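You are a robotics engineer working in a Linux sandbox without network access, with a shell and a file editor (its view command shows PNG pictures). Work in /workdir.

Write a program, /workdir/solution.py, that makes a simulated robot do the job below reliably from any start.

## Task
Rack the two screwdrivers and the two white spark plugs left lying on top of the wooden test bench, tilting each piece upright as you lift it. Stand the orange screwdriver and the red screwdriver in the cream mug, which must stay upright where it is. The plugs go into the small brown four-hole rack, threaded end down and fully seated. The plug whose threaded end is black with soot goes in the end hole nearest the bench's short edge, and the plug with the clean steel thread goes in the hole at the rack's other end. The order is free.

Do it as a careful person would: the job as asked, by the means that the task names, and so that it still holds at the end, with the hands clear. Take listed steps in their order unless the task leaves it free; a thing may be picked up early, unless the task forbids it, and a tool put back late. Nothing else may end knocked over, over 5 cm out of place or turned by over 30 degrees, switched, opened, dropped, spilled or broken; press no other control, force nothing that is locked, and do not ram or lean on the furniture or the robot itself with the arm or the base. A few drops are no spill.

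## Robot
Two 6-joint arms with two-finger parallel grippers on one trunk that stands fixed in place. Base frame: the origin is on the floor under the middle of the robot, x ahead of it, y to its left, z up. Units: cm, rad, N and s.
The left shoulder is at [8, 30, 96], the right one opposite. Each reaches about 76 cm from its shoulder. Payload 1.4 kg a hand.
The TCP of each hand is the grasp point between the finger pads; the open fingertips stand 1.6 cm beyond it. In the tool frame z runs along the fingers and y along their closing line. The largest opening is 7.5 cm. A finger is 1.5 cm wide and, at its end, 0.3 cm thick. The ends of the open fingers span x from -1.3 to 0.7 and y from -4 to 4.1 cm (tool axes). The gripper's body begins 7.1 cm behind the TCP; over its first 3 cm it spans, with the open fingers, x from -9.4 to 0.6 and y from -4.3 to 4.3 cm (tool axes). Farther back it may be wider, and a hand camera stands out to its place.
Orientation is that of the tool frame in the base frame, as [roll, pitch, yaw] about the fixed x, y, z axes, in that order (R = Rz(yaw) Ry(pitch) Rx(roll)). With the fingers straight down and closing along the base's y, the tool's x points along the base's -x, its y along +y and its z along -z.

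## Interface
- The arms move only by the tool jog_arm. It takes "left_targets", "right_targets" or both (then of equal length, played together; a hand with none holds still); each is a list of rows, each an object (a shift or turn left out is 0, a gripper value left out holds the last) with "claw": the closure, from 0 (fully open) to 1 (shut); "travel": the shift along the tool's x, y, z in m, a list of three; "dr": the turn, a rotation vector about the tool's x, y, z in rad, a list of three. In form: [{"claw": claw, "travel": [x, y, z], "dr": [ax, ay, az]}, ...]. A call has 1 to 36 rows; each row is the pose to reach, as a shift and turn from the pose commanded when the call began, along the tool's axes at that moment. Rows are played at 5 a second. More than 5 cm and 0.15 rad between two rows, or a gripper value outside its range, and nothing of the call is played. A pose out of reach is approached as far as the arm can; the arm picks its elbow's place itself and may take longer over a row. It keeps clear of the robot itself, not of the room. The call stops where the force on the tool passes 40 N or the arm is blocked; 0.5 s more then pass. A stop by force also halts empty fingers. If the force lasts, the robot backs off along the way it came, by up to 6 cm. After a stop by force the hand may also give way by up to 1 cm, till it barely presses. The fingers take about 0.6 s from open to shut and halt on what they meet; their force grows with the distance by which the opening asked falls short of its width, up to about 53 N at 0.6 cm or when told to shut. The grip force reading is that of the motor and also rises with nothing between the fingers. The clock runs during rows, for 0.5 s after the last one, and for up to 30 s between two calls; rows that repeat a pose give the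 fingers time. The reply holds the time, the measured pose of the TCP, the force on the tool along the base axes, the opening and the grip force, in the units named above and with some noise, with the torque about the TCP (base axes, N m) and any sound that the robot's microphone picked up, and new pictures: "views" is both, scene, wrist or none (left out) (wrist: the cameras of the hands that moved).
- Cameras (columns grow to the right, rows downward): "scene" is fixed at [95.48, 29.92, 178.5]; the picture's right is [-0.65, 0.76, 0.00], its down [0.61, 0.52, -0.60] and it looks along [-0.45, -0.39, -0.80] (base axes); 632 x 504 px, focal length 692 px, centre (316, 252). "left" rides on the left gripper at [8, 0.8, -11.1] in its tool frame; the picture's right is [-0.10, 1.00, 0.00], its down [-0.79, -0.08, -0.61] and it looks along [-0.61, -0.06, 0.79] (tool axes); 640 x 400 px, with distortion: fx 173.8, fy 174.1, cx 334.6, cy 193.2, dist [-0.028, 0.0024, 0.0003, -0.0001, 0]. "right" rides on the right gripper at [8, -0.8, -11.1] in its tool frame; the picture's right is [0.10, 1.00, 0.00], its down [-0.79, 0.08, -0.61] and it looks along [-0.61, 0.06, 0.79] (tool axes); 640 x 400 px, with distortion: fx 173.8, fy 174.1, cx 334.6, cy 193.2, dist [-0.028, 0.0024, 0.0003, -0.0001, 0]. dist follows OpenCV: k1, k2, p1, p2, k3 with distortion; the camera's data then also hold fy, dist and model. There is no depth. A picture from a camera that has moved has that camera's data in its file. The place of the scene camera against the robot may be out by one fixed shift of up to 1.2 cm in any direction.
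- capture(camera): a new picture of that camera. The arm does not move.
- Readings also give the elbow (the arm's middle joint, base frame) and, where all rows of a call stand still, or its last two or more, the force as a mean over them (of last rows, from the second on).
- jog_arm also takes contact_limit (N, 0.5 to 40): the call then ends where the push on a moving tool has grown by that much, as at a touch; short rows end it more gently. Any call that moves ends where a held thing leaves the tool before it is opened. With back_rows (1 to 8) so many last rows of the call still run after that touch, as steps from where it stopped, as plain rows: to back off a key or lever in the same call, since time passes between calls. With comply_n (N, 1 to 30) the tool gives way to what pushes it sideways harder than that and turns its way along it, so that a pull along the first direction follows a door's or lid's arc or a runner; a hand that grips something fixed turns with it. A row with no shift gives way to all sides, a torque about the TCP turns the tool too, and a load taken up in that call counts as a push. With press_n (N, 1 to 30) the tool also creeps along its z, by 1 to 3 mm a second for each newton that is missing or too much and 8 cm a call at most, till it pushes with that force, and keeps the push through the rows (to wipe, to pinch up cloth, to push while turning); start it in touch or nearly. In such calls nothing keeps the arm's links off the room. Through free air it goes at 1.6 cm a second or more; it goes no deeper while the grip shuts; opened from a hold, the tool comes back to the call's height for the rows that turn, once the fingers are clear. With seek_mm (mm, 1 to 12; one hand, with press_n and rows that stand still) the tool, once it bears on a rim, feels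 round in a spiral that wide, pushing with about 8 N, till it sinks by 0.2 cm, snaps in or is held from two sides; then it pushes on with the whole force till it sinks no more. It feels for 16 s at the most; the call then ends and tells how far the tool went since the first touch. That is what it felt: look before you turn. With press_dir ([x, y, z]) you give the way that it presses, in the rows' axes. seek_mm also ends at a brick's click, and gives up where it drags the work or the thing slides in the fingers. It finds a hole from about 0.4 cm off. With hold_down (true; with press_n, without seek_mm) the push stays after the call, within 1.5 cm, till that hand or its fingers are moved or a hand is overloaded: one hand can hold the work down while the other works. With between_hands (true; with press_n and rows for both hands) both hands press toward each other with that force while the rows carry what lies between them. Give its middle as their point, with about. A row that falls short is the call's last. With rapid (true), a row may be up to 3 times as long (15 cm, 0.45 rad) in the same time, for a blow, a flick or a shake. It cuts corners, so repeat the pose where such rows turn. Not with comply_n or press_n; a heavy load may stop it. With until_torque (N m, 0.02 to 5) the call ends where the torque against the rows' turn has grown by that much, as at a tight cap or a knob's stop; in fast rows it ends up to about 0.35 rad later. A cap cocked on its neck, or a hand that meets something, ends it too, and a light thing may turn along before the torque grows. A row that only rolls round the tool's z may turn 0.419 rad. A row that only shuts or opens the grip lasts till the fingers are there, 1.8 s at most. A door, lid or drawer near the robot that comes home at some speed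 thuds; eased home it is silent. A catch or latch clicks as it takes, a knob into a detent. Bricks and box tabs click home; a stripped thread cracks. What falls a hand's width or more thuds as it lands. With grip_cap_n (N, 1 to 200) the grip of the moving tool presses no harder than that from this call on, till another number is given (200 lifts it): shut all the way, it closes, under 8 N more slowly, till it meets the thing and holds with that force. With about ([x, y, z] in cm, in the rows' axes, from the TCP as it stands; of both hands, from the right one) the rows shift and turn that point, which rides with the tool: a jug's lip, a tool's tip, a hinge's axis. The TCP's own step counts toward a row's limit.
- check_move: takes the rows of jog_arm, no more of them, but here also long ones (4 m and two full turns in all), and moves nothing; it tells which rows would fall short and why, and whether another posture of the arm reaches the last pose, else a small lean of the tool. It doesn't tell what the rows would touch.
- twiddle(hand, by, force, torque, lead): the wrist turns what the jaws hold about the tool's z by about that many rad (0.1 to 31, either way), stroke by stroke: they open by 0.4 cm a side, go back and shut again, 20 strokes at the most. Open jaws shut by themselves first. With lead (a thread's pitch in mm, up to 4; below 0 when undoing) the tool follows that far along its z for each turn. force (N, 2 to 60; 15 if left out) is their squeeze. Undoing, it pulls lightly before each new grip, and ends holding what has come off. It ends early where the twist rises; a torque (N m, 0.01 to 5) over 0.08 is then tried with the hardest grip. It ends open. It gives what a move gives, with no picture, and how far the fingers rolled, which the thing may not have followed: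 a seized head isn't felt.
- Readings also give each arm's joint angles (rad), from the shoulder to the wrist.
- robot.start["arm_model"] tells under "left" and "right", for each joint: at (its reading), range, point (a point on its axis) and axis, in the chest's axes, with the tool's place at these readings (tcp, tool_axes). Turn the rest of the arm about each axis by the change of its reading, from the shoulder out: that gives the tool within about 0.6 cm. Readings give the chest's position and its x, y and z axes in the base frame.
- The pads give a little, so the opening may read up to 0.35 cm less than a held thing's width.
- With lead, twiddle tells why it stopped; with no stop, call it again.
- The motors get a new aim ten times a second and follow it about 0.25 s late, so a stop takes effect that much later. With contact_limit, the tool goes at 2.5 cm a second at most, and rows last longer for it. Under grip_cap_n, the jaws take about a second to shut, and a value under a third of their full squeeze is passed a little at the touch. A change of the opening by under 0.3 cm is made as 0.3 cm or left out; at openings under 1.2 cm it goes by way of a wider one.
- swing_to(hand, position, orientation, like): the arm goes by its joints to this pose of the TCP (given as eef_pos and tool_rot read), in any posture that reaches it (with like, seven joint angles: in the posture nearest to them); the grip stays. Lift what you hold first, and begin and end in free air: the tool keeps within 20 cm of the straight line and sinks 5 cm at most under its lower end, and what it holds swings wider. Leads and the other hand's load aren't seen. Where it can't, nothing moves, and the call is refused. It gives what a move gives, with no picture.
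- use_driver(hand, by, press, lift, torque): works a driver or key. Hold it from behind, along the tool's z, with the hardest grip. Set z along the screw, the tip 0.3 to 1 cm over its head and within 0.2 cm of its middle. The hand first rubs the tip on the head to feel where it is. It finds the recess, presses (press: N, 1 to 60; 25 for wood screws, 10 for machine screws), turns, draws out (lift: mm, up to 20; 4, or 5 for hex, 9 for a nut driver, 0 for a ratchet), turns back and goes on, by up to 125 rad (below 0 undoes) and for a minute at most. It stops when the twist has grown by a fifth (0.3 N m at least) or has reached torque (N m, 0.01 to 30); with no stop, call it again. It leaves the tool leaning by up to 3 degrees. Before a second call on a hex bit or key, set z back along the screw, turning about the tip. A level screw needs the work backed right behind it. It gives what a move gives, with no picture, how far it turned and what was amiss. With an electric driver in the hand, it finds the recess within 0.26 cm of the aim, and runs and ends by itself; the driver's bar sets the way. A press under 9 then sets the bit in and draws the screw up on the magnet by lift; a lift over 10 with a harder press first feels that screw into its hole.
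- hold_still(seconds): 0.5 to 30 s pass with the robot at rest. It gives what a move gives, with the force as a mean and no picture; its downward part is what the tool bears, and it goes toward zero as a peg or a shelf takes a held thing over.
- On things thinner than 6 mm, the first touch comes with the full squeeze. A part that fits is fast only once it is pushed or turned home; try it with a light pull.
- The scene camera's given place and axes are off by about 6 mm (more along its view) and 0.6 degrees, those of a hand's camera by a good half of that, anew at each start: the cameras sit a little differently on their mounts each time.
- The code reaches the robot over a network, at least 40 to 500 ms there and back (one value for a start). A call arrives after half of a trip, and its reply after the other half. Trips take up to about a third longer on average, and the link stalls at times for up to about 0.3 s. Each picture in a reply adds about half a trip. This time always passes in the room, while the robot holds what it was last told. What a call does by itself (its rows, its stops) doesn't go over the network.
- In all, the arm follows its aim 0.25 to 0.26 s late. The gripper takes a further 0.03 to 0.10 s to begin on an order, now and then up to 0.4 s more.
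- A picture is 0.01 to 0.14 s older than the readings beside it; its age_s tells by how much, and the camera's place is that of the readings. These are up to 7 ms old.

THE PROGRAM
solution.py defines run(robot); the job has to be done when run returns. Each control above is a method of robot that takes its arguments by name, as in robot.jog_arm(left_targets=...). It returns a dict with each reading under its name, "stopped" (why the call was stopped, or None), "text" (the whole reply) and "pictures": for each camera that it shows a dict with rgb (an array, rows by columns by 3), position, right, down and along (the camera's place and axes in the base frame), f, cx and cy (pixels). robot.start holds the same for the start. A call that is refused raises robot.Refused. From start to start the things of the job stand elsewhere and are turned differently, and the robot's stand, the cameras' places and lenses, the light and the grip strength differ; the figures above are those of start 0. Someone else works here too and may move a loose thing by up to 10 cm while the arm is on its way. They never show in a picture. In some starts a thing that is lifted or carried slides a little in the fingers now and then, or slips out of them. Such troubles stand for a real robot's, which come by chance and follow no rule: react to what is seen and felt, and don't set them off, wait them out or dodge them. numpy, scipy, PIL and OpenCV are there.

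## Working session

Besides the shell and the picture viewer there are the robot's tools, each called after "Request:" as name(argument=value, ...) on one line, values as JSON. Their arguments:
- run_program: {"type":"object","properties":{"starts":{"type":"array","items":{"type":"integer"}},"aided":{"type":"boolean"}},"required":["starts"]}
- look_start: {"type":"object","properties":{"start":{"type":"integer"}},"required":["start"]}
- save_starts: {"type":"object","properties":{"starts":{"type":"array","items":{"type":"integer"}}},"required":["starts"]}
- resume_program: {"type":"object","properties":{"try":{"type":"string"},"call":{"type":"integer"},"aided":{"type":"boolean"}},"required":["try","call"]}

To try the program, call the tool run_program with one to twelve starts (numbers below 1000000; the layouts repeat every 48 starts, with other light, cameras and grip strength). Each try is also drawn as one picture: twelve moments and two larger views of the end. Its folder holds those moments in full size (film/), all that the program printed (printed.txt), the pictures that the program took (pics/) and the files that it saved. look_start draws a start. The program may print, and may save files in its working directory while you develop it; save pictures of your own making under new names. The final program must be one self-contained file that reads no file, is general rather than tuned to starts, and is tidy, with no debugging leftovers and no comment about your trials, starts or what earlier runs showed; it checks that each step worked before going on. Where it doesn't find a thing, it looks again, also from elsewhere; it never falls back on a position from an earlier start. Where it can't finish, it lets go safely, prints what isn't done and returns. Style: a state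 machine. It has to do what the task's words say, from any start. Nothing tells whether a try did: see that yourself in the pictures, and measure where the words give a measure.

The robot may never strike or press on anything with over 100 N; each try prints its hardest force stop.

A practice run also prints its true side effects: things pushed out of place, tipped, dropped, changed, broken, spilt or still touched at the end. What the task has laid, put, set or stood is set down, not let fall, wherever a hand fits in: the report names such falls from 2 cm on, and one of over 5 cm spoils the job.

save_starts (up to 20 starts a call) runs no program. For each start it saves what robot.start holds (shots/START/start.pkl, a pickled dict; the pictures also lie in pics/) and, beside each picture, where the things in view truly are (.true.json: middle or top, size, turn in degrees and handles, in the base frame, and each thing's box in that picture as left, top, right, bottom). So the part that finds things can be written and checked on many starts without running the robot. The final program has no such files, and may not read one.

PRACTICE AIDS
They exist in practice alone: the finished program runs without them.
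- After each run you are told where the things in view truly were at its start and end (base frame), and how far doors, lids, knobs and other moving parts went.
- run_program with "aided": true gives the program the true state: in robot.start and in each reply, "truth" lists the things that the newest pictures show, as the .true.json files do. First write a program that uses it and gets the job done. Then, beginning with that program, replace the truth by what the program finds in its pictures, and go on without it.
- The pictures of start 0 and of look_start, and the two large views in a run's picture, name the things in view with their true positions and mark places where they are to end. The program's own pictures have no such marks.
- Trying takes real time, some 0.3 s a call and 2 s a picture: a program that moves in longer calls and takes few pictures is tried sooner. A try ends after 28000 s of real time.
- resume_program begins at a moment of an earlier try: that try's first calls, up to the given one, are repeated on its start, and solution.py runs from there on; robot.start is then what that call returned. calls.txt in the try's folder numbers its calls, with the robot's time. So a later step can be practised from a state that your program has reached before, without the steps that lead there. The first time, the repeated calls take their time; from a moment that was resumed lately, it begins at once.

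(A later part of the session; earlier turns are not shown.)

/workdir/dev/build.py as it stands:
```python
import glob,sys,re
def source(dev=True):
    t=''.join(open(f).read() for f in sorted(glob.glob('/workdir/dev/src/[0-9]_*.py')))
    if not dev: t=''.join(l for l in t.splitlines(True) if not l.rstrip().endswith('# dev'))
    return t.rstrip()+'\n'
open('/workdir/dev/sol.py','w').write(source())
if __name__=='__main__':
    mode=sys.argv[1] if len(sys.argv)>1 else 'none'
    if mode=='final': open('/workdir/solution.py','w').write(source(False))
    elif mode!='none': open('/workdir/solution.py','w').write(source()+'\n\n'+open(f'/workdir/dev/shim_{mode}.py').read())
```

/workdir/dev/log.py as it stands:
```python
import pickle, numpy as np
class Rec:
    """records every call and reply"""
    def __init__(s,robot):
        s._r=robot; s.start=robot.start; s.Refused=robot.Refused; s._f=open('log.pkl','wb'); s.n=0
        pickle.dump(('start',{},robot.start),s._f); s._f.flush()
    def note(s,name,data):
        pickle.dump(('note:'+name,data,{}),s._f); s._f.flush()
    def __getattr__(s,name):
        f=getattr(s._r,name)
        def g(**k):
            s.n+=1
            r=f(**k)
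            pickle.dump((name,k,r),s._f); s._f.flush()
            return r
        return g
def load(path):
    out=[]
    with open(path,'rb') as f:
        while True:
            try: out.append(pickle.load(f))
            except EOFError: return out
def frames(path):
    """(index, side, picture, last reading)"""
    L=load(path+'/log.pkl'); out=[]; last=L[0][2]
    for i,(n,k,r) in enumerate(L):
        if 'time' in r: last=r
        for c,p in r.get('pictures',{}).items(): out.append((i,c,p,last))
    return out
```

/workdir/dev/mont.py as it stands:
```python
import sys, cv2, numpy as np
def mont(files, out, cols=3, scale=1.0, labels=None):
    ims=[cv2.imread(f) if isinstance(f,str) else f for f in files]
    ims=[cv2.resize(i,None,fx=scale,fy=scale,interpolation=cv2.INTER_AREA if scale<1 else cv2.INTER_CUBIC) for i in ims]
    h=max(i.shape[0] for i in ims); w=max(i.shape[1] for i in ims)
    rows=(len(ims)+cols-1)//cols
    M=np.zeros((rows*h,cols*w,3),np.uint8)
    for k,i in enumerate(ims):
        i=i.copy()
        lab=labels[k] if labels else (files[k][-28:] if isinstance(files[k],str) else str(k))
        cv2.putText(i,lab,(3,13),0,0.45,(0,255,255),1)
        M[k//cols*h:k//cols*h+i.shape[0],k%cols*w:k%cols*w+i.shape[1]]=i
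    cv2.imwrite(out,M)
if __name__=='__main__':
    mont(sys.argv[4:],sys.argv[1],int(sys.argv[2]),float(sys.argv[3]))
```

```bash
cd /workdir/dev; cat src/4_*
```

```text
# ----------------------------------------------------------------------------------------------
# The pieces, the room around them, and planning
# ----------------------------------------------------------------------------------------------

@dataclass(eq=False)
class Kind:
    """How one sort of piece lies and can be gripped; places along it count from its tip."""
    rest: float             # height of its axis when it lies on the bench
    middle: float           # middle of its coloured part
    body: np.ndarray        # spheres that cover it
    stand_spots: tuple      # where to grip it to stand it up
    stand_leans: tuple      # and how far the fingers then lean toward its tip, in degrees
    carry_spots: tuple      # where to grip it to lay it elsewhere
    openings: tuple         # finger openings to come down with, the roomier one first
    widths: tuple           # least and most that the opening reads with it in the grip
    weight: float           # in N


def beads(heights, radii):
    return np.c_[np.outer(heights, UP), radii]


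SPARK_PLUG = Kind(1.04, 5.0, beads([0.5, 1.4, 2.4, 3.5, 4.8, 5.7, 6.6, 7.3, 8.1],
                                   [0.8, 0.8, 1.0, 1.25, 0.75, 0.7, 0.6, 0.55, 0.4]),
                  (5.7,), (26, 31, 36), (3.5,), (3.8, 3.0), (0.55, 2.7), 0.5)
SCREWDRIVER = Kind(1.3, 12.0, beads([0.3, 1.5, 2.7, 3.9, 5.1, 6.3, 8.2, 9.7, 11.2, 12.7, 14.2, 15.8],
                                    [0.4] * 6 + [1.55] * 6),
                   (12.0, 13.5), (-8, 2, 12, 22, 32), (11.5,), (5.2, 4.3), (2.0, 3.4), 0.68)


@dataclass(eq=False)
class Piece:
    name: str
    kind: Kind
    shape: Shape
    hole: int = None        # a plug's hole in the rack
    pose: np.ndarray = None  # origin at the tip, z toward the other end; None while it is not found
    placed: bool = False
    tries: int = 0

    def spheres(self, pose):
        return moved_spheres(pose, self.kind.body)


def moved_spheres(pose, spheres):
    centres = carry(pose, spheres[..., :3])
    return np.concatenate([centres, np.broadcast_to(spheres[..., 3:], centres.shape[:-1] + (1,))], -1)


FINGER = np.array([(x, thickness / 2, z, thickness / 2) for z, belly, back, thickness, count in (
    (1.42, -0.75, 0.45, 0.36, 3), (0.7, -1.5, 0.4, 0.5, 4), (-0.3, -2.4, 0.35, 0.65, 4),
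    (-1.6, -3.5, 0.15, 1.0, 4), (-3.2, -4.9, -0.2, 1.7, 4), (-5.2, -7.0, -0.6, 2.6, 4))
    for x in np.linspace(belly, back, count)])
PALM = np.array([(x, y, -8.6, 1.9) for x in (-8.0, -5.6, -3.2, -0.8) for y in (-3.0, 0.0, 3.0)]
                + [(-4.4, 0, -12.5, 3.2), (-4.4, 0, -16.6, 3.6), (2.0, 0, -13, 1.5), (5.0, 0, -13, 1.5),
                   (8.7, 0, -12.0, 2.5)])
PAD = np.array([-0.3, 0.0, 1.0])


def finger_spheres(opening):
    one = FINGER + np.multiply.outer(opening, [0, 0.5, 0, 0])[..., None, :]
    return np.concatenate([one, one * [1, -1, 1, 1]], -2)


def arm_spheres(tool, points):
    """Spheres over the gripper's body, the camera and the forearm."""
    elbow, knuckle, wrist = (points[..., i, :] for i in (2, 3, 4))
    links = np.stack([elbow + share * (knuckle - elbow) for share in (0, 0.2, 0.4, 0.6, 0.8, 1)] + [wrist], -2)
    return np.concatenate([moved_spheres(tool, PALM), np.insert(links, 3, 3.8, axis=-1)], -2)


# What is fixed beside the rack, in the rack's frame: middle, half sizes, corner radius, height.
FIXTURES = {"plug tester": ((10.0, 34.0), (17.0, 15.0), 0.5, 12.0), "tester's jar": ((10.0, 34.0), (15.0, 11.0), 0.5, 22.0),
            "hitch ball": ((22.5, 11.0), (0.0, 0.0), 3.2, 11.0), "lamps": ((44.0, -1.0), (12.5, 1.0), 3.2, 4.5)}
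BENCH_EDGES = np.array([(-14.0, -43.0), (60.0, 18.0)])


class Room:
    """What a hand and its load keep clear of; each obstacle is grown by the least gap it needs."""

    def __init__(self, rack, rim, handle, pieces):
        self.rack, self.pieces, self.blocks = rack, pieces, []
        for name, (middle, half, radius, height) in FIXTURES.items():
            self.add(name, rack, middle, half, radius, BENCH + height, 0.8)
        self.add("rack", rack, (1.5 * HOLE_PITCH, 0), (11.7, 3.1), 0, HOLE_FLOOR, 0.4)
        self.add("rack", rack, (1.5 * HOLE_PITCH, 0), (1.5 * HOLE_PITCH, 0), SLEEVE_RADIUS, SLEEVE_TOP, 0.4)
        if rim is not None:
            mug = frame(rim, UP, level(handle))
            self.add("mug", mug, (0, 0), (0, 0), MUG_RADIUS, rim[2], 0.6)
            self.add("mug", mug, (5.3, 0), (1.3, 0), 1.1, rim[2] - 1.0, 0.6)

    def add(self, name, pose, middle, half, radius, top, gap):
        origin = pose[:2, 3] + pose[:2, :2] @ middle
        self.blocks.append((name, origin, pose[:2, :2], np.array(half), radius + gap, top + gap))

    def clearance(self, spheres, skip=()):
        """The smallest gap between each set of spheres and the obstacles, the bench top aside."""
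        least = np.full(spheres.shape[:-1], 4.0)
        for name, origin, axes, half, radius, top in self.blocks:
            if name not in skip:
                near = spheres[..., 2] - spheres[..., 3] < top + 4
                close = spheres[near]
                aside = length(np.maximum(np.abs((close[:, :2] - origin) @ axes) - half, 0)) - radius
                above = close[:, 2] - top
                gap = np.where((aside > 0) & (above > 0), np.hypot(aside, above), np.maximum(aside, above))
                least[near] = np.minimum(least[near], gap - close[:, 3])
        for piece in self.pieces:
            if piece.name not in skip:
                body = piece.spheres(piece.pose)
                near = length(spheres[..., :3] - body[:, :3].mean(0)) < 13 + spheres[..., 3]
                close = spheres[near]
                gap = (length(close[:, None, :3] - body[:, :3]) - body[:, 3]).min(-1) - close[:, 3]
                least[near] = np.minimum(least[near], gap - 0.5 if piece.placed else 1.5 * gap + 0.3)
        return least.min(-1)

    def inside_edges(self, points):
        """How far within the working part of the bench top these points are."""
        local = (points[..., :2] - self.rack[:2, 3]) @ self.rack[:2, :2]
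        return np.minimum(local - BENCH_EDGES[0], BENCH_EDGES[1] - local).min(-1)


def penalty(value, least, ample):
    return np.where(value < least, np.inf, 6 * (1 - ramp(value, least, ample)) ** 2)


def lowest(spheres):
    return (spheres[..., 2] - spheres[..., 3]).min(-1)


def lying(kind, middle, turn):
    """The pose of a piece on the bench with its coloured part here and its tip pointing that way."""
    tip = middle * [1, 1, 0] + (BENCH + kind.rest) * UP + kind.middle * level(turn)
    return frame(tip, -level(turn), -UP)


def rolled(pose, angle):
    return pose @ pose_of(spin(2, angle), np.zeros(3))


def grip_on(pose, spot, lean, flip, opening):
    """The tool pose that takes a piece along its x axis, and how far the fingertips pass its axis."""
    turn = frame(np.zeros(3), level(0 * lean) * np.cos(lean)[..., None] - UP * np.sin(lean)[..., None],
                 -flip[..., None] * UP)[..., :3, :3]
    tool = pose @ pose_of(turn, spot[..., None] * UP - turn @ PAD)
    fingers = moved_spheres(tool, finger_spheres(opening))
    inward = pose[..., :3, 0]
    passed = (dot(fingers[..., :3] - pose[..., None, :3, 3], inward[..., None, :]) + fingers[..., 3]).max(-1)
    deeper = np.minimum((lowest(fingers) - BENCH - 0.15) / np.maximum(-inward[..., 2], 1e-3), 1.15 - passed)
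    return shifted(tool, deeper[..., None] * inward), passed + deeper


@dataclass
class Grasp:
    cost: float
    side: str
    on_piece: np.ndarray    # the tool's pose in the piece's frame
    inward: np.ndarray      # the way the fingers come in, in the piece's frame
    opening: float


@dataclass
class Setdown:
    cost: float
    pose: np.ndarray        # where the piece is let go
    back: np.ndarray        # from there to where it hovers first
    opening: float
    final: bool


HOVER = 4.5
RELAY_COST = 9.0


class Planner:
    """Chooses grips, places to let go and routes for one state of the room."""

    def __init__(self, calibration, room, rim):
        self.calibration, self.room, self.rim = calibration, room, rim

    def hand_clearance(self, side, q, opening, skip=()):
        tool, points, _ = self.calibration.chain(side, q)
        arm, fingers = arm_spheres(tool, points), moved_spheres(tool, finger_spheres(opening))
        gap = self.room.clearance(np.concatenate([arm, fingers], -2), skip)
        return np.minimum(gap, lowest(arm) - BENCH - 0.6)

    def reach_cost(self, side, tools, back, opening, skip=()):
        """The cost of tool poses that are come at from a hover; infinite where they cannot be."""
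        cost = np.zeros(len(tools))
        back, opening = np.broadcast_to(back, (len(tools), 3)), np.broadcast_to(opening, len(tools))
        for share in (1, 0):
            rough = solve(side, shifted(tools, share * back))
            cost[joint_margin(rough) < -0.06] = np.inf
        for share in (1, 0):
            ok = np.flatnonzero(np.isfinite(cost))
            q = self.calibration.joints(side, shifted(tools[ok], share * back[ok]))
            cost[ok] += 0.6 * penalty(joint_margin(q), 0.04, 0.22)
            q, ok = q[np.isfinite(cost[ok])], ok[np.isfinite(cost[ok])]
            cost[ok] += penalty(self.hand_clearance(side, q, opening[ok], skip), 0, 1.3)
        return cost

    def pick_cost(self, piece, side, poses, spot, lean, flip, opening):
        tools, passed = grip_on(poses, spot, lean, flip, opening)
        cost = self.reach_cost(side, tools, -HOVER * poses[..., :3, 0], opening, [piece.name])
        return cost + penalty(passed, 0.2, 0.85), tools

    def seats(self, piece):
        """Ways for a plug to stand in its hole."""
        seat = carry(self.room.rack, HOLES)[piece.hole] * [1, 1, 0] + HOLE_FLOOR * UP
        poses = frame(seat, UP, level(np.radians(np.arange(0, 360, 4))))
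        return poses, np.tile((SLEEVE_TOP - HOLE_FLOOR + 1.5) * UP, (len(poses), 1)), np.zeros(len(poses))

    def stands(self, piece):
        """Ways for a screwdriver to stand in the mug, already leaning the way it will come to rest."""
        place, lean, askew = combinations(np.radians(np.arange(0, 360, 20)), np.radians([9, 19]), np.radians([-50, 0, 50]))
        toward = place + askew
        axis = UP * np.cos(lean)[:, None] + level(toward) * np.sin(lean)[:, None]
        mouth = self.rim + 1.5 * level(place)
        tip = mouth - axis * (MUG_HEIGHT - MUG_FLOOR - 0.3) / axis[:, 2:]
        back = mouth - tip + 1.5 * axis
        upright = frame(tip, axis, level(toward))
        gap = np.min([self.room.clearance(piece.spheres(shifted(upright, share * back)), ["mug", piece.name])
                      for share in (0, 0.25, 0.5, 0.75, 1)], 0)
        wanted = [hole for hole in carry(self.room.rack, HOLES)[[0, 3]]]
        wanted += [other.pose[:3, 3] for other in self.room.pieces if not other.placed and other is not piece]
        crowding = length((self.rim + 5.5 * level(toward)[:, None] - wanted)[..., :2]).min(1)
        cost = penalty(gap, -1.6, 0.2) + np.abs(askew) + 6 * (lean - lean.min()) + 4 * ramp(crowding, 13, 5)
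        best = np.argsort(cost)[:80]
        way, turn = combinations(best[np.isfinite(cost[best])], np.radians(np.arange(0, 360, 12)))
        return frame(tip[way], axis[way], level(turn)), back[way], cost[way]

    def final_setdown(self, piece, side, on_piece, ways=None):
        """The best way to put a piece that is held like this where it belongs."""
        poses, back, cost = ways or (self.stands(piece) if piece.hole is None else self.seats(piece))
        opening = piece.kind.openings[0]
        if not len(poses):
            return Setdown(np.inf, None, None, opening, True)
        cost = cost + self.reach_cost(side, poses @ on_piece, back, opening, [piece.name])
        best = np.argmin(cost)
        return Setdown(cost[best], poses[best], back[best], opening, True)

    def final_grips(self, piece):
        """The grips from which a piece can be put in its place: side, spot, lean, flip and cost."""
        kind, grips = piece.kind, []
        ways = self.stands(piece) if piece.hole is None else self.seats(piece)
        flat = lying(kind, np.zeros(3), 0.0)
        for side, spot, lean, flip in itertools.product(SIDES, kind.stand_spots, np.radians(kind.stand_leans), (1, -1)):
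            tool, _ = grip_on(flat, np.array(spot), np.array(lean), np.array(flip), kind.openings[0])
            cost = self.final_setdown(piece, side, np.linalg.inv(flat) @ tool, ways).cost
            if np.isfinite(cost):
                grips.append((side, spot, lean, flip, cost))
        return sorted(grips, key=lambda grip: grip[-1])

    def relays(self, piece, grips):
        """Free places to lay a piece, with the cost of the rest of its way from each."""
        kind = piece.kind
        x, y, turn = combinations(np.arange(38, 62, 2.5), np.arange(-42, 26, 2.5), np.radians(np.arange(0, 360, 15)))
        poses = lying(kind, np.c_[x, y, 0 * x], turn)
        body = piece.spheres(poses)
        inside = self.room.inside_edges(body[..., :3])
        cost = penalty(inside[:, kind.body[:, 3] > 0.5].min(1), 2.5, 6.0) + penalty(inside.min(1), -3.0, 1.0) / 3
        cost += penalty(self.room.clearance(body, [piece.name]), 0.6, 2.5)
        poses, cost = poses[np.isfinite(cost)], cost[np.isfinite(cost)]
        onward = 40 + length(carry(poses, kind.middle * UP[None])[:, 0, :2] - [44, 0])
        for side, spot, lean, flip, last in [grip for side in SIDES for grip in [g for g in grips if g[0] == side][:4]]:
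            pick, _ = self.pick_cost(piece, side, poses, np.array(spot), np.array(lean), np.array(flip), kind.openings[0])
            onward = np.minimum(onward, 1.5 * pick + last)
        best = np.argsort(cost + onward)[:250]
        return poses[best], (cost + onward)[best] + RELAY_COST

    def relay_setdown(self, piece, side, on_piece, relays):
        """The best way to lay down a piece that is held like this."""
        poses, cost = relays
        opening = piece.kind.openings[0]
        if not len(poses):
            return Setdown(np.inf, None, None, opening, False)
        way, roll = combinations(np.arange(len(poses)), np.radians([0, -20, 20]))
        poses, cost = rolled(poses[way], roll - heading(on_piece[:3, 2])), cost[way] + 5 * np.abs(roll)
        fingers = moved_spheres(poses @ on_piece, finger_spheres(opening))
        drop = np.maximum(BENCH + 0.1 - lowest(fingers), 0.1)
        poses = shifted(poses, drop[:, None] * UP)
        cost = cost + penalty(-drop, -1.6, -0.2) + self.reach_cost(side, poses @ on_piece, HOVER * UP, opening, [piece.name])
        best = np.argmin(cost)
        return Setdown(cost[best], poses[best], HOVER * UP, opening, False)

    def grasps(self, piece, side, spots, leans, flips):
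        """The best roll and opening for each of these grips on a piece where it is now."""
        upright = piece.pose[2, 2] > 0.7
        rolls = np.radians(np.arange(0, 360, 10) if upright else [0, -8, 8, -16, 16, -24, 24, -34, 34])
        which, roll, opening = combinations(np.arange(len(spots)), rolls, piece.kind.openings)
        poses = rolled(piece.pose, roll)
        cost, tools = self.pick_cost(piece, side, poses, spots[which], leans[which], flips[which], opening)
        cost += (opening < piece.kind.openings[0]) * 1.0 + (not upright) * 5 * np.abs(roll)
        best = cost.reshape(len(spots), -1).argmin(1) + np.arange(len(spots)) * (len(cost) // len(spots))
        return [Grasp(cost[i], side, np.linalg.inv(piece.pose) @ tools[i], level(roll[i]), opening[i])
                for i in best if np.isfinite(cost[i])]

    def grasp(self, piece):
        """The grasp that begins the cheapest way of a piece to its place; None if there is no way."""
        grips, options = self.final_grips(piece), []
        for side, spot, lean, flip, last in grips:
            for grasp in self.grasps(piece, side, np.array([spot]), np.array([lean]), np.array([flip])):
                grasp.cost += last
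                options.append(grasp)
        if grips and min((grasp.cost for grasp in options), default=np.inf) > RELAY_COST + grips[0][-1]:
            relays = self.relays(piece, grips)
            carrying = combinations(piece.kind.carry_spots, np.radians([-36, -24, -12, 0, 12, 24, 36]), [1, -1])
            for side in SIDES:
                for grasp in self.grasps(piece, side, *carrying):
                    grasp.cost += self.relay_setdown(piece, side, grasp.on_piece, relays).cost
                    options.append(grasp)
        return min((grasp for grasp in options if np.isfinite(grasp.cost)), key=lambda g: g.cost, default=None)

    def way_out(self, side, q, opening):
        """Joint angles along a short straight move that takes the open hand off what it let go."""
        tool = self.calibration.chain(side, q)[0]
        options = []
        for rising in (0.0, 0.3, 0.6, 1.0, 2.0):
            way = unit(rising * UP - tool[:3, 2])
            path = self.calibration.joints(side, shifted(tool, np.outer([1.5, 3.0, 4.5, 6.0], way)))
            room = np.minimum(self.hand_clearance(side, path, opening), 2).mean()
            options.append((room + 40 * min(joint_margin(path).min() - 0.03, 0) - 0.5 * abs(rising - 0.3), path))
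        path = max(options, key=lambda option: option[0])[1]
        return np.clip(path, JOINT_LOW + 0.03, JOINT_HIGH - 0.03)

    def route(self, side, start, goal, opening, load=None, skip=()):
        """Joint angles along a clear way between two postures, lifted at the shoulder as far as needed."""
        def gaps(path):
            tool = self.calibration.chain(side, path)[0]
            ends = moved_spheres(tool, finger_spheres(opening) if load is None else np.r_[finger_spheres(opening), load])
            return np.min([self.hand_clearance(side, path, opening, skip), self.room.clearance(ends, skip),
                           lowest(ends) - BENCH - 1.0], 0)

        first, last = gaps(np.array([start, goal]))
        options = []
        for before, after in sorted(itertools.product((0, 0.07, 0.15, 0.25, 0.4), repeat=2), key=sum):
            corners = [start, start - before * np.eye(6)[1], goal - after * np.eye(6)[1], goal]
            path = np.concatenate([np.linspace(a, b, 2 + int(np.abs(b - a).max() / 0.03))[1:]
                                   for a, b in zip(corners, corners[1:])])
            need = np.minimum.reduce([first + 6 * length(path - start), last + 6 * length(path - goal),
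                                      np.full(len(path), 2.5)])
            options.append(((gaps(path) - need).min(), corners))
            if options[-1][0] > -0.3:
                break
        return max(options, key=lambda option: option[0])[1]
```

```bash
cd /workdir/dev; cat src/5_* src/6_*
```

```text
# ----------------------------------------------------------------------------------------------
# Moving an arm
# ----------------------------------------------------------------------------------------------

PARKED = np.array([-0.45, -0.3, 1.8, 1.2, np.pi / 2, 0.0])
# How far the command has to lead each joint against its friction, and how far it gives per N cm.
FRICTION = np.array([0.0035, 0.014, 0.005, 0.006, 0.005, 0.0045])
GIVE = np.array([1.3, 1.3, 1.5, 10.0, 10.0, 10.0]) * 1e-4
ROWS_PER_CALL, TURN_PER_ROW = 24, 0.12


class Stopped(Exception):
    """A move ended before it was through."""


class Arm:
    """One arm: its readings, what it was last told, and moves that allow for the joints' friction."""

    def __init__(self, robot, side):
        self.robot, self.side = robot, side
        self.read(robot.start)
        self.aim, self.opening, self.weight = self.q, FULL_OPENING, 0.0
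        self.friction, self.bias = FRICTION, np.zeros(6)

    def read(self, reply):
        self.q = np.delete(np.array(reply[self.side + "_joint angles"], float), 2)
        self.width = reply[self.side + "_grip_width"]

    def jog(self, rows, **options):
        reply = self.robot.jog_arm(**{self.side + "_targets": rows}, **options)
        self.read(reply)
        if reply["stopped"] or any("out of reach" in key for key in reply):
            self.aim = self.q
            raise Stopped(reply["stopped"] or "out of reach")
        return reply

    def pictures(self, views):
        """Pictures with the arm at rest."""
        reply = self.jog([{"travel": [0.0, 0.0, 0.0]}], views=views)
        return [Camera(name, picture) for name, picture in reply["pictures"].items()]

    def set_opening(self, *openings):
        self.opening = openings[-1]
        self.jog([{"claw": float(1 - opening / FULL_OPENING)} for opening in openings + 2 * openings[-1:]])

    def swing(self, q):
        """Go straight to a posture through free air, which also makes the command known again."""
        tool = chain(self.side, q)[0]
        self.read(self.robot.swing_to(
            hand=self.side, position=tool[:3, 3].tolist(), like=np.insert(q, 2, 0.0).tolist(),
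            orientation=Rotation.from_matrix(tool[:3, :3]).as_euler("xyz").tolist()))
        self.aim, self.bias = q, np.zeros(6)

    def command_for(self, q, drive):
        """The command that brings the readings to q; drive tells which way each joint comes."""
        tool, points, axes = chain(self.side, q)
        lever = dot(axes, np.cross(tool[:3, 3] - points, -UP))
        return q + drive * self.friction + self.bias - self.weight * lever * GIVE

    def between(self, start, end, pace):
        """Joint angles for the rows from one command to another, with pace cm a row at most."""
        tools = chain(self.side, np.linspace(start, end, 11))[0]
        travel = length(np.diff(tools[:, :3, 3], axis=0)).max()
        turn = length(rotvec_of(tools[1:, :3, :3] @ np.swapaxes(tools[:-1, :3, :3], 1, 2))).max()
        return list(np.linspace(start, end, 1 + int(np.ceil(10 * max(travel / pace, turn / TURN_PER_ROW) - 0.05)))[1:])

    def follow(self, corners, pace=4.0, free=True):
        """Take the readings through these joint angles; in free air, learn the friction from it."""
        aims, q = [self.aim], self.q
        drive = np.zeros(6)
        for corner in corners:
            if np.abs(corner - q).max() > 1e-4:
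                drive = np.clip((corner - q) / 0.003, -1, 1)
                aims += self.between(aims[-1], self.command_for(q, drive), 4.0)
                aims += self.between(aims[-1], self.command_for(corner, drive), pace)
                q = corner
        for first in range(1, len(aims), ROWS_PER_CALL):
            batch = np.array(aims[first:first + ROWS_PER_CALL])
            steps = np.linalg.inv(chain(self.side, self.aim)[0]) @ chain(self.side, batch)[0]
            rows = [{"travel": (step[:3, 3] / 100).tolist(), "dr": rotvec_of(step[:3, :3]).tolist()} for step in steps]
            self.jog(rows + rows[-1:])
            self.aim = batch[-1]
        if free:
            short = (q - self.q) * (np.abs(drive) == 1)
            self.bias = np.clip(self.bias + 0.35 * short, -0.02, 0.02)
            self.friction = np.clip(self.friction + 0.12 * short * drive, 0.4 * FRICTION, 2 * FRICTION)

    def settle(self, q, point, tolerance):
        """Correct the arm until a point in the tool frame is where these readings would put it."""
        for _ in range(3):
            here, there = carry(chain(self.side, np.array([self.q, q]))[0], point[None])[:, 0]
            note("settle", there - here)  # dev
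            if length(there - here) < tolerance:
                return
            self.follow([q], 1.0)

# ----------------------------------------------------------------------------------------------
# Keeping track of the bench
# ----------------------------------------------------------------------------------------------

PIECE_SEEN, RACK_SEEN, MUG_SEEN = 0.5, 0.4, 0.2
SOOT_SHADE = -0.68


def is_lying(pose):
    return pose[2, 2] < 0.7


def reversed_pose(kind, pose):
    """A lying piece's pose turned end for end about its coloured part."""
    return lying(kind, carry(pose, kind.middle * UP[None])[0], heading(pose[:3, 2]))


def apart(piece, one, other):
    """How far the ends of a piece are apart in two poses."""
    ends = piece.kind.body[[0, -1], :3]
    return length(carry(one, ends) - carry(other, ends)).max()


class Bench:
    """What the pictures have told of the rack, the mug and the pieces."""

    def __init__(self):
        self.rack = self.rim = self.held = None
        self.handle = 0.0
        self.pieces = [Piece("orange screwdriver", SCREWDRIVER, DRIVERS[ORANGE]),
                       Piece("red screwdriver", SCREWDRIVER, DRIVERS[RED]),
                       Piece("clean plug", SPARK_PLUG, PLUG, hole=3), Piece("sooty plug", SPARK_PLUG, PLUG, hole=0)]

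    def room(self):
        return Room(self.rack, self.rim, self.handle,
                    [piece for piece in self.pieces if piece.pose is not None and piece is not self.held])

    def hiding(self, views, *looked_for):
        """The views with everything in the way that stands on the bench or is held, but for these."""
        cover = {"hitch ball": beads([2.5, 5.0, 8.0], [2.2, 2.2, 2.9]) + np.r_[
            carry(self.rack, np.array([(*FIXTURES["hitch ball"][0], BENCH - SLEEVE_TOP)]))[0], 0],
            "rack": np.insert(carry(self.rack, HOLES) - 1.2 * UP, 3, 1.6, axis=1)}
        if self.rim is not None:
            lip = self.rim + 3.4 * level(np.arange(14) * np.pi / 7) - 0.5 * UP
            cover["mug"] = np.r_[beads([-3.4, -6.0], [4.0, 4.0]) + np.r_[self.rim, 0], np.insert(lip, 3, 1.1, axis=1),
                                 np.insert(handle_points(self.rim, self.handle), 3, 1.2, axis=1)]
        for piece in self.pieces:
            if piece.pose is not None and (piece.placed or piece is self.held):
                cover[piece.name] = piece.spheres(piece.pose)
        spheres = np.concatenate([spheres for name, spheres in cover.items() if name not in looked_for])
        return [view.behind(spheres) for view in views]

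    def update(self, views, wanted):
        """Follow the rack, the mug, and the wanted pieces along with any that look the same."""
        self.follow_rack(views)
        if self.rack is not None:
            self.follow_mug(views)
            for shape in dict.fromkeys(piece.shape for piece in wanted):
                pieces = [piece for piece in self.pieces if piece.shape is shape and piece is not self.held]
                self.follow_pieces(self.hiding(views, *[piece.name for piece in pieces]), pieces)

    def follow_rack(self, views):
        if self.rack is None:
            fits = [fit_rack(views, search_rack(view)) for view in views[:3]]
        else:
            fits = [fit_rack(self.hiding(views, "rack"), self.rack, 0.25)]
        rack, quality = max(fits, key=lambda found: found[1])
        note("rack", rack[:3, 3], quality)  # dev
        if quality > RACK_SEEN:
            self.rack = rack

    def follow_mug(self, views):
        views = self.hiding(views, "mug")
        centres = GRID[::2, ::2].reshape(-1, 3) + MUG_HEIGHT * UP
        if self.rim is not None:
            centres = centres[length(centres - self.rim) < 13]
        empty = Room(self.rack, None, 0.0, [])
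        foot = np.insert(centres - (MUG_HEIGHT - 1) * UP, 3, 2.5, axis=1)
        centres = centres[(empty.clearance(foot[:, None]) > 0) & (empty.inside_edges(centres) > 0)]
        fits = [fit_mug(views, search_mug(view, centres)) for view in views[:3]]
        if self.rim is not None:
            rim, quality = fit_mug(views, self.rim, 0.3)
            fits.append((rim, quality + 0.1))
        rim, quality = max(fits, key=lambda found: found[1])
        note("mug", rim, [quality for _, quality in fits])  # dev
        if quality > MUG_SEEN:
            if self.rim is None or length(rim - self.rim) > 1.5:
                self.handle = handle_heading(views, rim)
            self.rim = rim

    def lying_poses(self, piece, view):
        """Poses in which a piece might lie, going by where the view shows its colour."""
        kind, empty = piece.kind, Room(self.rack, self.rim, self.handle, [])
        spots = colour_spots(view, piece.shape.colour, BENCH + kind.rest, kind.middle / 8)
        free = empty.clearance(np.insert(spots, 3, 0.0, axis=1)[:, None], ["rack"]) > -1.0
        spots = spots[free & (empty.inside_edges(spots) > -2)][:8]
        spot, turn, along = combinations(np.arange(len(spots)), np.radians(np.arange(0, 360, 10)),
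                                         np.array([-0.15, 0.0, 0.15]) * kind.middle)
        return lying(kind, spots[spot] + along[:, None] * level(turn), turn)

    def standing_poses(self, piece):
        """Poses in which a piece might stand in the rack or lean in the mug."""
        if piece.hole is not None:
            return frame(carry(self.rack, HOLES) * [1, 1, 0] + HOLE_FLOOR * UP, UP, level(0.0))
        if self.rim is None:
            return np.zeros((0, 4, 4))
        place, back, aside = combinations(np.radians(np.arange(0, 360, 15)), [1.2, 2.8], [-1.5, 0.0, 1.5])
        tip = (self.rim - (MUG_HEIGHT - MUG_FLOOR) * UP - back[:, None] * level(place)
               + aside[:, None] * level(place + np.pi / 2))
        return frame(tip, self.rim + 2.0 * level(place) - tip, level(place))

    @staticmethod
    def refine(piece, views, pose, slack=1.0):
        """Fit a piece that lies or stands; heights are only trusted to two or more views."""
        deep = len(views) > 1
        if is_lying(pose):
            spread = (0.0, 0.6, 0.7, 0.1, 0.0)
        elif piece.hole is None:
            spread = (0.5, 0.5, 0.3 * deep, 0.1, 0.1)
        else:
            spread = (0.25, 0.25, 0.3 * deep, 0.08, 0.08)
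        return fit(piece.shape, views, pose, piece.kind.middle, slack * np.array(spread))

    def follow_pieces(self, views, pieces):
        """Find the pieces of one shape anew; one that no view can see is left where it was."""
        sample_piece, shape = pieces[0], pieces[0].shape
        fits = []
        for piece in pieces:
            if piece.pose is not None:
                pose, quality = self.refine(piece, views, piece.pose, 0.6)
                fits.append((pose, quality + 0.1 * (quality > PIECE_SEEN)))
        for view in views:
            poses = self.lying_poses(sample_piece, view)
            if any(piece.tries for piece in pieces):
                poses = np.r_[poses, self.standing_poses(sample_piece)]
            poses = search(shape, view, poses, len(pieces) + 1)
            poses += [reversed_pose(sample_piece.kind, pose) for pose in poses if is_lying(pose)]
            for pose in poses:
                if all(quality < 0.8 or apart(sample_piece, pose, known) > 2.0 for known, quality in fits):
                    fits.append(self.refine(sample_piece, views, pose))
        found = []
        for pose, quality in sorted(fits, key=lambda found: -found[1]):
            middle = carry(pose, sample_piece.kind.middle * UP[None])
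            others = [sample_piece.spheres(other)[:, :3] for other in found]
            if quality > PIECE_SEEN and all(length(body - middle).min() > 1.5 for body in others):
                found.append(pose)
        note(shape.colour, [(np.round(pose[:3, 3], 1).tolist(), round(quality, 2)) for pose, quality in fits if quality > 0.4])  # dev
        self.assign(views, pieces, found[:len(pieces)])

    def assign(self, views, pieces, found):
        """Tell which piece is which, by the soot on the plugs' threads and by where each was."""
        shades = [self.shade(views, pose) if pieces[0].hole is not None else None for pose in found]
        note("shades", shades) if pieces[0].hole is not None else 0  # dev

        def doubt(piece, index):
            if index >= len(found):
                return 0.0
            moved = 15.0 if piece.pose is None else min(apart(piece, piece.pose, found[index]), 15.0)
            sootiness = 0.0 if shades[index] is None else SOOT_SHADE - shades[index]
            return moved / 40 + (sootiness if piece.hole else -sootiness)

        order = min(itertools.permutations(range(len(pieces))), key=lambda order: sum(map(doubt, pieces, order)))
        for piece, index in zip(pieces, order):
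            if index < len(found):
                piece.pose = found[index]
            elif piece.pose is not None and any(self.in_plain_sight(piece, view) for view in views):
                piece.pose = None
            piece.placed = piece.pose is not None and self.is_home(piece)

    @staticmethod
    def in_plain_sight(piece, view):
        near = view.pixel_size(piece.pose[:3, 3]) < 0.2
        return near and piece.shape.visible(view, piece.pose).sum() > 0.6

    @staticmethod
    def shade(views, pose):
        """A plug's thread shade in the view that shows it largest, or None."""
        shades = [thread_shade(view, pose) for view in sorted(views, key=lambda view: view.pixel_size(pose[:3, 3]))]
        return next((shade for shade in shades if shade is not None), None)

    def is_home(self, piece):
        tip = piece.pose[:3, 3]
        if is_lying(piece.pose):
            return False
        if piece.hole is None:
            mouth = tip + piece.pose[:3, 2] * (self.rim[2] - tip[2]) / piece.pose[2, 2]
            return length(mouth - self.rim) < MUG_BORE and tip[2] < BENCH + MUG_FLOOR + 2.5
        seat = carry(self.rack, HOLES)[piece.hole]
        return length((tip - seat)[:2]) < SLEEVE_BORE and tip[2] < HOLE_FLOOR + 0.4
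```

```bash
cd /workdir/dev; cat src/7_*; cat shim_dev.py; cat an.py
```

```text
# ----------------------------------------------------------------------------------------------
# The state machine
# ----------------------------------------------------------------------------------------------

class State(Enum):
    SURVEY = "survey"
    LOOK = "look"
    SEARCH = "search"
    CHOOSE = "choose"
    APPROACH = "approach"
    GRIP = "grip"
    CARRY = "carry"
    ALIGN = "align"
    LOWER = "lower"
    RELEASE = "release"
    RECOVER = "recover"
    FINISH = "finish"


# Postures high above the bench from which a hand camera overlooks it.
TOUR = np.array([[0.05, 0.1, 1.3, 1.35, 1.57, 0.0], [0.1, 0.45, 0.85, 1.35, 1.57, 1.5], [0.0, 0.45, 0.85, 1.35, 1.57, -1.5],
                 [0.1, 0.3, 1.3, 0.6, 1.57, 0.0], [0.0, 0.3, 1.1, 1.2, 1.2, 0.5], [0.05, 0.1, 1.3, 1.35, 1.57, 0.0]])
SWIVEL, SHOULDER_UP = np.eye(6)[0], -np.eye(6)[1]
TOURS = {"right": TOUR + 0.35 * SWIVEL, "left": TOUR + 0.55 * SWIVEL}
MOST_STEPS, MOST_TRIES, MOST_SEARCHES = 300, 8, 3


def held_pose(tool, pose):
    """A piece's pose in the tool frame once the fingers have centred it."""
    inside = np.linalg.inv(tool) @ pose
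    return frame(inside[:3, 3] * [1, 0, 1], inside[:3, 2] * [1, 0, 1], UP)


class Job:
    """Each state is a method that acts, checks the outcome and returns the next state."""

    def __init__(self, robot):
        self.robot, self.bench = robot, Bench()
        self.arms = {side: Arm(robot, side) for side in SIDES}
        self.arm = self.arms["right"]
        self.calibration, self.wood = None, {}
        self.piece = self.grasp = self.hold = self.setdown = None
        self.searches = self.misses = 0

    def run(self):
        state = State.SURVEY
        for _ in range(MOST_STEPS):
            if state is State.FINISH:
                break
            note("STATE", state.value, self.piece and self.piece.name, self.arm.side)  # dev
            try:
                state = getattr(self, state.value)()
            except (Stopped, self.robot.Refused) as trouble:
                print(f"{state.value} was interrupted: {trouble}")
                state = State.RECOVER
        self.finish()

    # Helpers

    def planner(self):
        return Planner(self.calibration, self.bench.room(), self.bench.rim)

    def tool(self):
        return self.calibration.chain(self.arm.side, self.arm.q)[0]

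    def joints(self, tool):
        return self.calibration.joints(self.arm.side, tool)

    def holding(self):
        least, most = self.piece.kind.widths
        return least < self.arm.width < most

    def view(self, camera, readings):
        """A picture, placed and with both arms in the way, given their readings at the time."""
        pose = (self.calibration.scene_pose() if camera.name == "scene"
                else self.calibration.camera_pose(camera.name, readings[camera.name])[0])
        view = View(camera.at(pose), self.wood[camera.name])
        for side, q in readings.items():
            tool, points, _ = self.calibration.chain(side, q)
            fingers = finger_spheres(self.arms[side].width)
            fingers[:, 3] = np.maximum(fingers[:, 3], 0.3 - 0.2 * fingers[:, 2]) + 0.1
            view = view.behind(np.r_[arm_spheres(tool, points), moved_spheres(tool, fingers)])
        return view

    def readings(self):
        return {side: arm.q for side, arm in self.arms.items()}

    def observe(self, *pieces):
        """Look with the scene camera and the working hand's; follow the holders, the load and these pieces."""
        cameras = sorted(self.arm.pictures("both"), key=lambda camera: camera.name != "scene")
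        for camera in cameras[1:]:
            matched = self.calibration.see_bench(camera, self.arm.q)
            note("bench", matched, self.calibration.map.last, np.degrees(self.calibration.innovation[:3]), self.calibration.innovation[3:])  # dev
        views = [self.view(camera, self.readings()) for camera in cameras]
        if self.bench.held:
            self.follow_held(views)
        self.bench.update(views, pieces)
        snapshot(self, views)  # dev

    def follow_held(self, views):
        piece, tool = self.piece, self.tool()
        views = self.bench.hiding(views, piece.name)
        spot = dot(PAD - self.hold[:3, 3], self.hold[:3, 2])
        pose, quality = fit(piece.shape, views, tool @ self.hold, spot, (0.3, 0.08, 0.4, 0.015, 0.08), (0.7, 0.35, 0.0))
        note("held", quality, (np.linalg.inv(self.hold) @ np.linalg.inv(tool) @ pose)[:3, 3], np.degrees(rotvec_of((np.linalg.inv(self.hold) @ np.linalg.inv(tool) @ pose)[:3, :3])))  # dev
        if quality > PIECE_SEEN and False:
            self.hold = np.linalg.inv(tool) @ pose
        piece.pose = tool @ self.hold

    def travel(self, goal):
        """Move the working arm to a posture by a clear route."""
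        load = self.piece.spheres(self.hold) if self.bench.held else None
        opening = self.arm.width if self.bench.held else self.arm.opening
        self.arm.follow(self.planner().route(self.arm.side, self.arm.q, goal, opening, load)[1:])

    def glide(self, tool, pace, free=True):
        """Move the working hand straight to a pose nearby; returns the readings that it should give."""
        start = self.tool()
        count = int(np.ceil(length(tool[:3, 3] - start[:3, 3]) / 2.5))
        shares = np.linspace(0, 1, count + 1)[1:, None]
        path = self.joints(pose_of(turn_of(shares * rotvec_of(tool[:3, :3] @ start[:3, :3].T)) @ start[:3, :3],
                                   start[:3, 3] + shares * (tool[:3, 3] - start[:3, 3])))
        self.arm.follow(path, pace, free)
        return path[-1]

    def park(self):
        if length(self.arm.q - PARKED) > 0.1:
            self.travel(PARKED)
            self.arm.swing(PARKED)

    def withdraw(self):
        """Open the hand and take it straight off whatever is between its fingers."""
        self.arm.set_opening(max(self.arm.opening, self.piece.kind.openings[0]))
        self.bench.held, self.arm.weight = None, 0.0
        self.arm.follow(self.planner().way_out(self.arm.side, self.arm.q, self.arm.opening), 1.5)

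    # States

    def survey(self):
        """Clear the scene camera's view, calibrate both arms and find everything."""
        start = self.robot.start
        rows = [{"travel": [0.01 * step, 0.0, -0.03 * step]} for step in range(1, 5)]
        self.robot.jog_arm(left_targets=rows, right_targets=rows)
        mounts = {}
        for side, arm in self.arms.items():
            arm.swing(PARKED)
            tool = pose_of(Rotation.from_euler("xyz", start[side + "_tool_rot"]).as_matrix(), np.array(start[side + "_eef_pos"]))
            mounts[side] = np.linalg.inv(tool) @ Camera(side, start["pictures"][side]).pose
        shots = [(self.arm.pictures("scene")[0], self.readings())]
        self.calibration = Calibration(shots[0][0], mounts)
        for side, arm in self.arms.items():
            taken = []
            for posture in TOURS[side][:-1]:
                arm.follow([posture])
                taken.append((arm.pictures("wrist")[0], self.readings()))
            arm.follow([TOURS[side][-1], PARKED])
            self.calibration.see_fingers([camera for camera, _ in taken])
            for camera, readings in taken:
                matched = self.calibration.see_bench(camera, readings[side])
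                note("bench", matched, self.calibration.map.last, np.degrees(self.calibration.innovation[:3]), self.calibration.innovation[3:])  # dev
            self.wood[side] = wood_colour([camera.at(self.calibration.camera_pose(side, readings[side])[0])
                                           for camera, readings in taken])
            shots += taken
        self.calibration.freeze_scene()
        self.wood["scene"] = wood_colour([shots[0][0]])
        views = [self.view(*shot) for shot in shots[:1] + shots[2:4] + shots[7:9]]
        self.bench.update(views, self.bench.pieces)
        snapshot(self, views)  # dev
        return State.LOOK

    def look(self):
        """With the hands out of the way, see where everything is and what is done."""
        self.park()
        views = [self.view(self.arm.pictures("scene")[0], self.readings())]
        self.bench.update(views, self.bench.pieces)
        snapshot(self, views)  # dev
        if all(piece.placed for piece in self.bench.pieces):
            return State.FINISH
        missing = self.bench.rim is None or any(piece.pose is None for piece in self.bench.pieces)
        return State.SEARCH if missing and self.searches < MOST_SEARCHES else State.CHOOSE

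    def search(self):
        """Look for what is missing with a hand camera, from several places."""
        self.arm = self.arms[SIDES[self.searches % 2]]
        self.searches += 1
        for posture in TOURS[self.arm.side][:-1]:
            self.travel(posture)
            self.observe(*self.bench.pieces)
            if self.bench.rim is not None and all(piece.pose is not None for piece in self.bench.pieces):
                break
        return State.LOOK

    def choose(self):
        """Pick the next piece: screwdrivers first and the near plug last, unless that is awkward."""
        planner, options = self.planner(), []
        for piece, delay in zip(self.bench.pieces, (0, 0, 15, 30)):
            wanted = piece.pose is not None and not piece.placed and piece.tries < MOST_TRIES
            if wanted and (piece.hole is not None or self.bench.rim is not None) and all(
                    cost > delay for cost, _, _ in options):
                grasp = planner.grasp(piece)
                if grasp:
                    options.append((grasp.cost + delay, piece, grasp))
        if not options:
            return State.FINISH
        _, self.piece, self.grasp = min(options, key=lambda option: option[0])
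        note("grasp", self.piece.name, self.grasp.side, self.grasp.cost, self.grasp.on_piece[:3, 2], self.grasp.on_piece[:3, 3], self.grasp.opening)  # dev
        self.piece.tries += 1
        if self.grasp.side != self.arm.side:
            self.park()
            self.arm = self.arms[self.grasp.side]
        return State.APPROACH

    def hover(self):
        pose = self.piece.pose
        return shifted(pose @ self.grasp.on_piece, -HOVER * pose[:3, :3] @ self.grasp.inward)

    def approach(self):
        """Bring the open hand over the piece, looking twice in case it has been moved."""
        planned = self.piece.pose
        self.arm.set_opening(self.grasp.opening)
        for height in (0.1, 0.0):
            goal = self.joints(self.hover()) + height * SHOULDER_UP
            self.travel(goal) if height else self.arm.follow([goal], 2.0)
            self.observe(self.piece)
            if self.piece.pose is None:
                return State.LOOK
            if self.piece.placed or apart(self.piece, planned, self.piece.pose) > 1.0:
                return State.CHOOSE
        return State.GRIP

    def grip(self):
        """Come down on the piece, shut the fingers and lift it."""
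        piece, hover = self.piece, self.hover()
        if length(hover[:3, 3] - self.tool()[:3, 3]) > 0.3:
            self.glide(hover, 1.5)
        tool = piece.pose @ self.grasp.on_piece
        self.arm.settle(self.glide(tool, 1.0), PAD, 0.18)
        self.arm.set_opening(0.0)
        note("width", self.arm.width)  # dev
        if self.holding():
            self.bench.held, self.hold, self.arm.weight = piece, held_pose(self.tool(), piece.pose), piece.kind.weight
            self.observe()  # dev
            self.glide(hover, 1.5)
            self.observe()  # dev
        if not self.holding():
            print(f"missed the {piece.name}")
            return State.RECOVER
        self.misses = 0
        return State.CARRY

    def above_setdown(self):
        return shifted(self.setdown.pose, self.setdown.back) @ np.linalg.inv(self.hold)

    def carry(self):
        """Take the piece to above its place, or to where it can be gripped anew."""
        piece, side, planner = self.piece, self.arm.side, self.planner()
        on_piece = np.linalg.inv(self.hold)
        self.setdown = planner.final_setdown(piece, side, on_piece)
        if self.setdown.cost > 25 or self.misses > 2:
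            relay = planner.relay_setdown(piece, side, on_piece, planner.relays(piece, planner.final_grips(piece)))
            if np.isfinite(relay.cost):
                self.setdown = relay
        note("setdown", self.setdown.final, self.setdown.cost, self.setdown.pose[:3, 3], self.setdown.pose[:3, 2])  # dev
        if not np.isfinite(self.setdown.cost):
            return State.FINISH
        self.travel(self.joints(self.above_setdown()) + 0.05 * SHOULDER_UP)
        return State.ALIGN

    def target(self):
        """The point that the place of letting go is tied to."""
        if not self.setdown.final:
            return np.zeros(3)
        return self.bench.rim if self.piece.hole is None else carry(self.bench.rack, HOLES)[self.piece.hole]

    def align(self):
        """Bring the piece's tip right over its place, by sight."""
        piece, planned = self.piece, self.hold
        tolerance = 0.15 if self.setdown.final and piece.hole is not None else 0.5
        for _ in range(5):
            before = self.target()
            self.observe()
            if not self.holding():
                print(f"the {piece.name} has slipped out")
                return State.RECOVER
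            shift = self.target() - before
            if apart(piece, planned, self.hold) > 1.5 or length(shift) > 1.0:
                return State.CARRY
            self.setdown.pose = shifted(self.setdown.pose, shift)
            off = piece.pose[:3, 3] - self.setdown.pose[:3, 3] - self.setdown.back
            note("off", off)  # dev
            if length(off[:2]) < tolerance and abs(off[2]) < 0.6:
                break
            self.arm.settle(self.glide(self.above_setdown(), 1.5), self.hold[:3, 3], tolerance)
        return State.LOWER

    def lower(self):
        """Lower the piece into its place, and check that it got all the way down."""
        piece, tool = self.piece, self.setdown.pose @ np.linalg.inv(self.hold)
        self.glide(tool, 0.7, free=False)
        self.observe()
        if not self.holding():
            return State.RECOVER
        short = piece.pose[2, 3] - self.setdown.pose[2, 3]
        note("short", piece.pose[:3, 3] - self.setdown.pose[:3, 3])  # dev
        if short < (0.3 if self.setdown.final and piece.hole is not None else 0.7):
            return State.RELEASE
        print(f"the {piece.name} stopped {short:.1f} cm short")
        self.misses += 1
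        self.glide(self.above_setdown(), 1.5)
        return State.ALIGN if self.misses < 3 else State.CARRY

    def release(self):
        """Let go, back off and see how the piece has come to rest."""
        piece = self.piece
        self.arm.set_opening(*np.linspace(self.arm.width + 0.3, self.setdown.opening, 4))
        if self.setdown.final:
            piece.placed = True
        else:
            middle = carry(piece.pose, piece.kind.middle * UP[None])[0]
            piece.pose = lying(piece.kind, middle, heading(-piece.pose[:3, 2]))
        self.withdraw()
        self.observe(piece)
        return State.LOOK

    def recover(self):
        """After a miss, a slip or a stop: go on with the piece if it is still held, or start afresh."""
        if self.bench.held and self.holding():
            self.misses += 1
            self.arm.follow([self.arm.q + 0.05 * SHOULDER_UP], 1.5)
            return State.CARRY
        if self.piece:
            self.withdraw()
        return State.LOOK

    def finish(self):
        undone = [piece.name for piece in self.bench.pieces if not piece.placed]
        print("Not done: " + ", ".join(undone) if undone else "All four pieces are in place.")


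def run(robot):
    Job(robot).run()
import sys as _sys, time as _time, traceback as _tb
_sys.path.insert(0, '/workdir/dev')
from log import Rec as _Rec
np.set_printoptions(suppress=True, linewidth=220, precision=2, legacy='1.25')
_S = {'n': 0, 'rec': None, 'f': None, 't0': _time.process_time()}
def _fmt(a):
    if isinstance(a, (float, np.floating)): return '%.2f' % a
    if isinstance(a, (list, tuple)): return '[' + ' '.join(_fmt(x) for x in a) + ']'
    return str(a)
def note(*a):
    if _S['f'] is None: _S['f'] = open('notes.txt', 'w')
    _S['f'].write('%d ' % (_S['rec'].n if _S['rec'] else 0) + ' '.join(_fmt(x) for x in a) + '\n'); _S['f'].flush()
def snapshot(job, views):
    b = job.bench; ims = []
    for v in views[:2]:
        im = np.ascontiguousarray(np.clip(v.camera.rgb, 0, 255).astype(np.uint8)[..., ::-1]); k = 2
        im = cv2.resize(im, None, fx=k, fy=k, interpolation=cv2.INTER_CUBIC)
        def dots(P, col):
            for p in v.camera.project(P[v.camera.frames(P)]): cv2.circle(im, tuple(np.round(p * k + 0.5).astype(int)), 1, col, -1)
        ring = level(np.linspace(0, 6.283, 16))
        if b.rack is not None:
            for h in carry(b.rack, HOLES): dots(h + SLEEVE_BORE * ring, (255, 255, 0))
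        if b.rim is not None:
            dots(b.rim + MUG_RADIUS * ring, (255, 0, 0)); dots(b.rim + np.outer([5, 6, 7], level(b.handle)) - 2 * UP, (255, 0, 0))
        for p in b.pieces:
            if p.pose is not None: dots(p.shape.outline(p.pose[None], v.camera.eye)[0][0], (255, 0, 255) if p.hole == 0 else (0, 255, 0))
        ims.append(im)
    n = _S['rec'].n
    import os; os.makedirs('snap', exist_ok=True)
    for v, im in zip(views, ims): cv2.imwrite('snap/%03d_%s.jpg' % (n, v.camera.name), im, [cv2.IMWRITE_JPEG_QUALITY, 85])
    _S['rec'].note('state', {'rack': b.rack, 'rim': b.rim, 'handle': b.handle, 'held': b.held and b.held.name, 'hold': job.hold,
        'pieces': [(p.name, p.pose, p.placed) for p in b.pieces], 'wood': job.wood,
        'views': [(v.camera.name, v.camera.pose, v.blockers) for v in views]})
    note('cpu', _time.process_time() - _S['t0'], [(p.name[:3], None if p.pose is None else np.round(p.pose[:3, 3], 1), p.placed) for p in b.pieces])
def run(robot):
    _S['rec'] = _Rec(robot)
    try: Job(_S['rec']).run()
    except Exception: print(_tb.format_exc()[-900:])
import sys,glob,os,cv2,numpy as np,pickle
sys.path.insert(0,'/workdir/dev')
import build
from sol import *
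from log import load
from mont import mont
np.set_printoptions(suppress=True,linewidth=200,precision=2,legacy='1.25')
def rundir(r): return sorted(glob.glob('/workdir/runs/*%s'%r))[-1]
def states(r):
    """call number -> (state note, last reply)"""
    L=load(rundir(r)+'/log.pkl'); n=0; out={}; calls={}
    for name,a,rep in L[1:]:
        if name=='note:state': out[n]=(a,last)
        elif not name.startswith('note'): n+=1; last=rep; calls[n]=(name,a,rep)
    return out,calls
def cams(st,rep):
    return [Camera(n,rep['pictures'][n]).at(p) for n,p,_ in st['views'] if n in rep.get('pictures',{})]
def crops(r,ns,piece=None,size=240,span=14,raw=False):
    S,_=states(r); ims=[];lab=[]
    for n in ns:
        st,rep=S[n]; name=piece or st['held']; pose=[p for k,p,_ in st['pieces'] if k.startswith(name)][0]
        mid=carry(pose,np.array([[0,0,4. if 'screw' not in [k for k,_,_ in st['pieces'] if k.startswith(name)][0] else 9.]]))[0]
        for c in cams(st,rep):
            px=c.project(mid); half=span/2*c.focal[0]/((mid-c.eye)@c.pose[:3,2])
            if raw: im=np.ascontiguousarray(c.rgb[...,::-1].astype(np.uint8)); k=1
            else: im=cv2.imread(rundir(r)+'/snap/%03d_%s.jpg'%(n,c.name)); k=2
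            U,V=np.meshgrid(np.linspace(-half,half,size),np.linspace(-half,half,size))
            ims.append(cv2.remap(im,((np.dstack([U,V])+px)*k+(k-1)/2).astype(np.float32),None,cv2.INTER_CUBIC)); lab.append('%d %s'%(n,c.name))
    return ims,lab
def vs_truth(r,ns=None,key='plug'):
    S,_=states(r)
    for n,(st,rep) in S.items():
        if ns and n not in ns: continue
        T=rep.get('truth',[])
        for k,p,pl in st['pieces']:
            if p is None or (st['held']!=k and not ns) or key not in k: continue
            c=carry(p,np.array([[0,0,4.1 if 'plug' in k else 8.5]]))[0]
            t=[t for t in T if 'centre' in t and ({'cle':'spare','soo':'fouled'}.get(k[:3],'screwdriver')) in t['name']]
            if t:
                t=min(t,key=lambda t:length(np.array(t['centre'])-c)); print(n,k[:6],'mine',c,'tilt %.0f'%np.degrees(np.arccos(p[2,2])),'| true-mine',np.array(t['centre'])-c,'tilt',t.get('tilt'),'size',t['size'],t.get('foot_top_z'))
```

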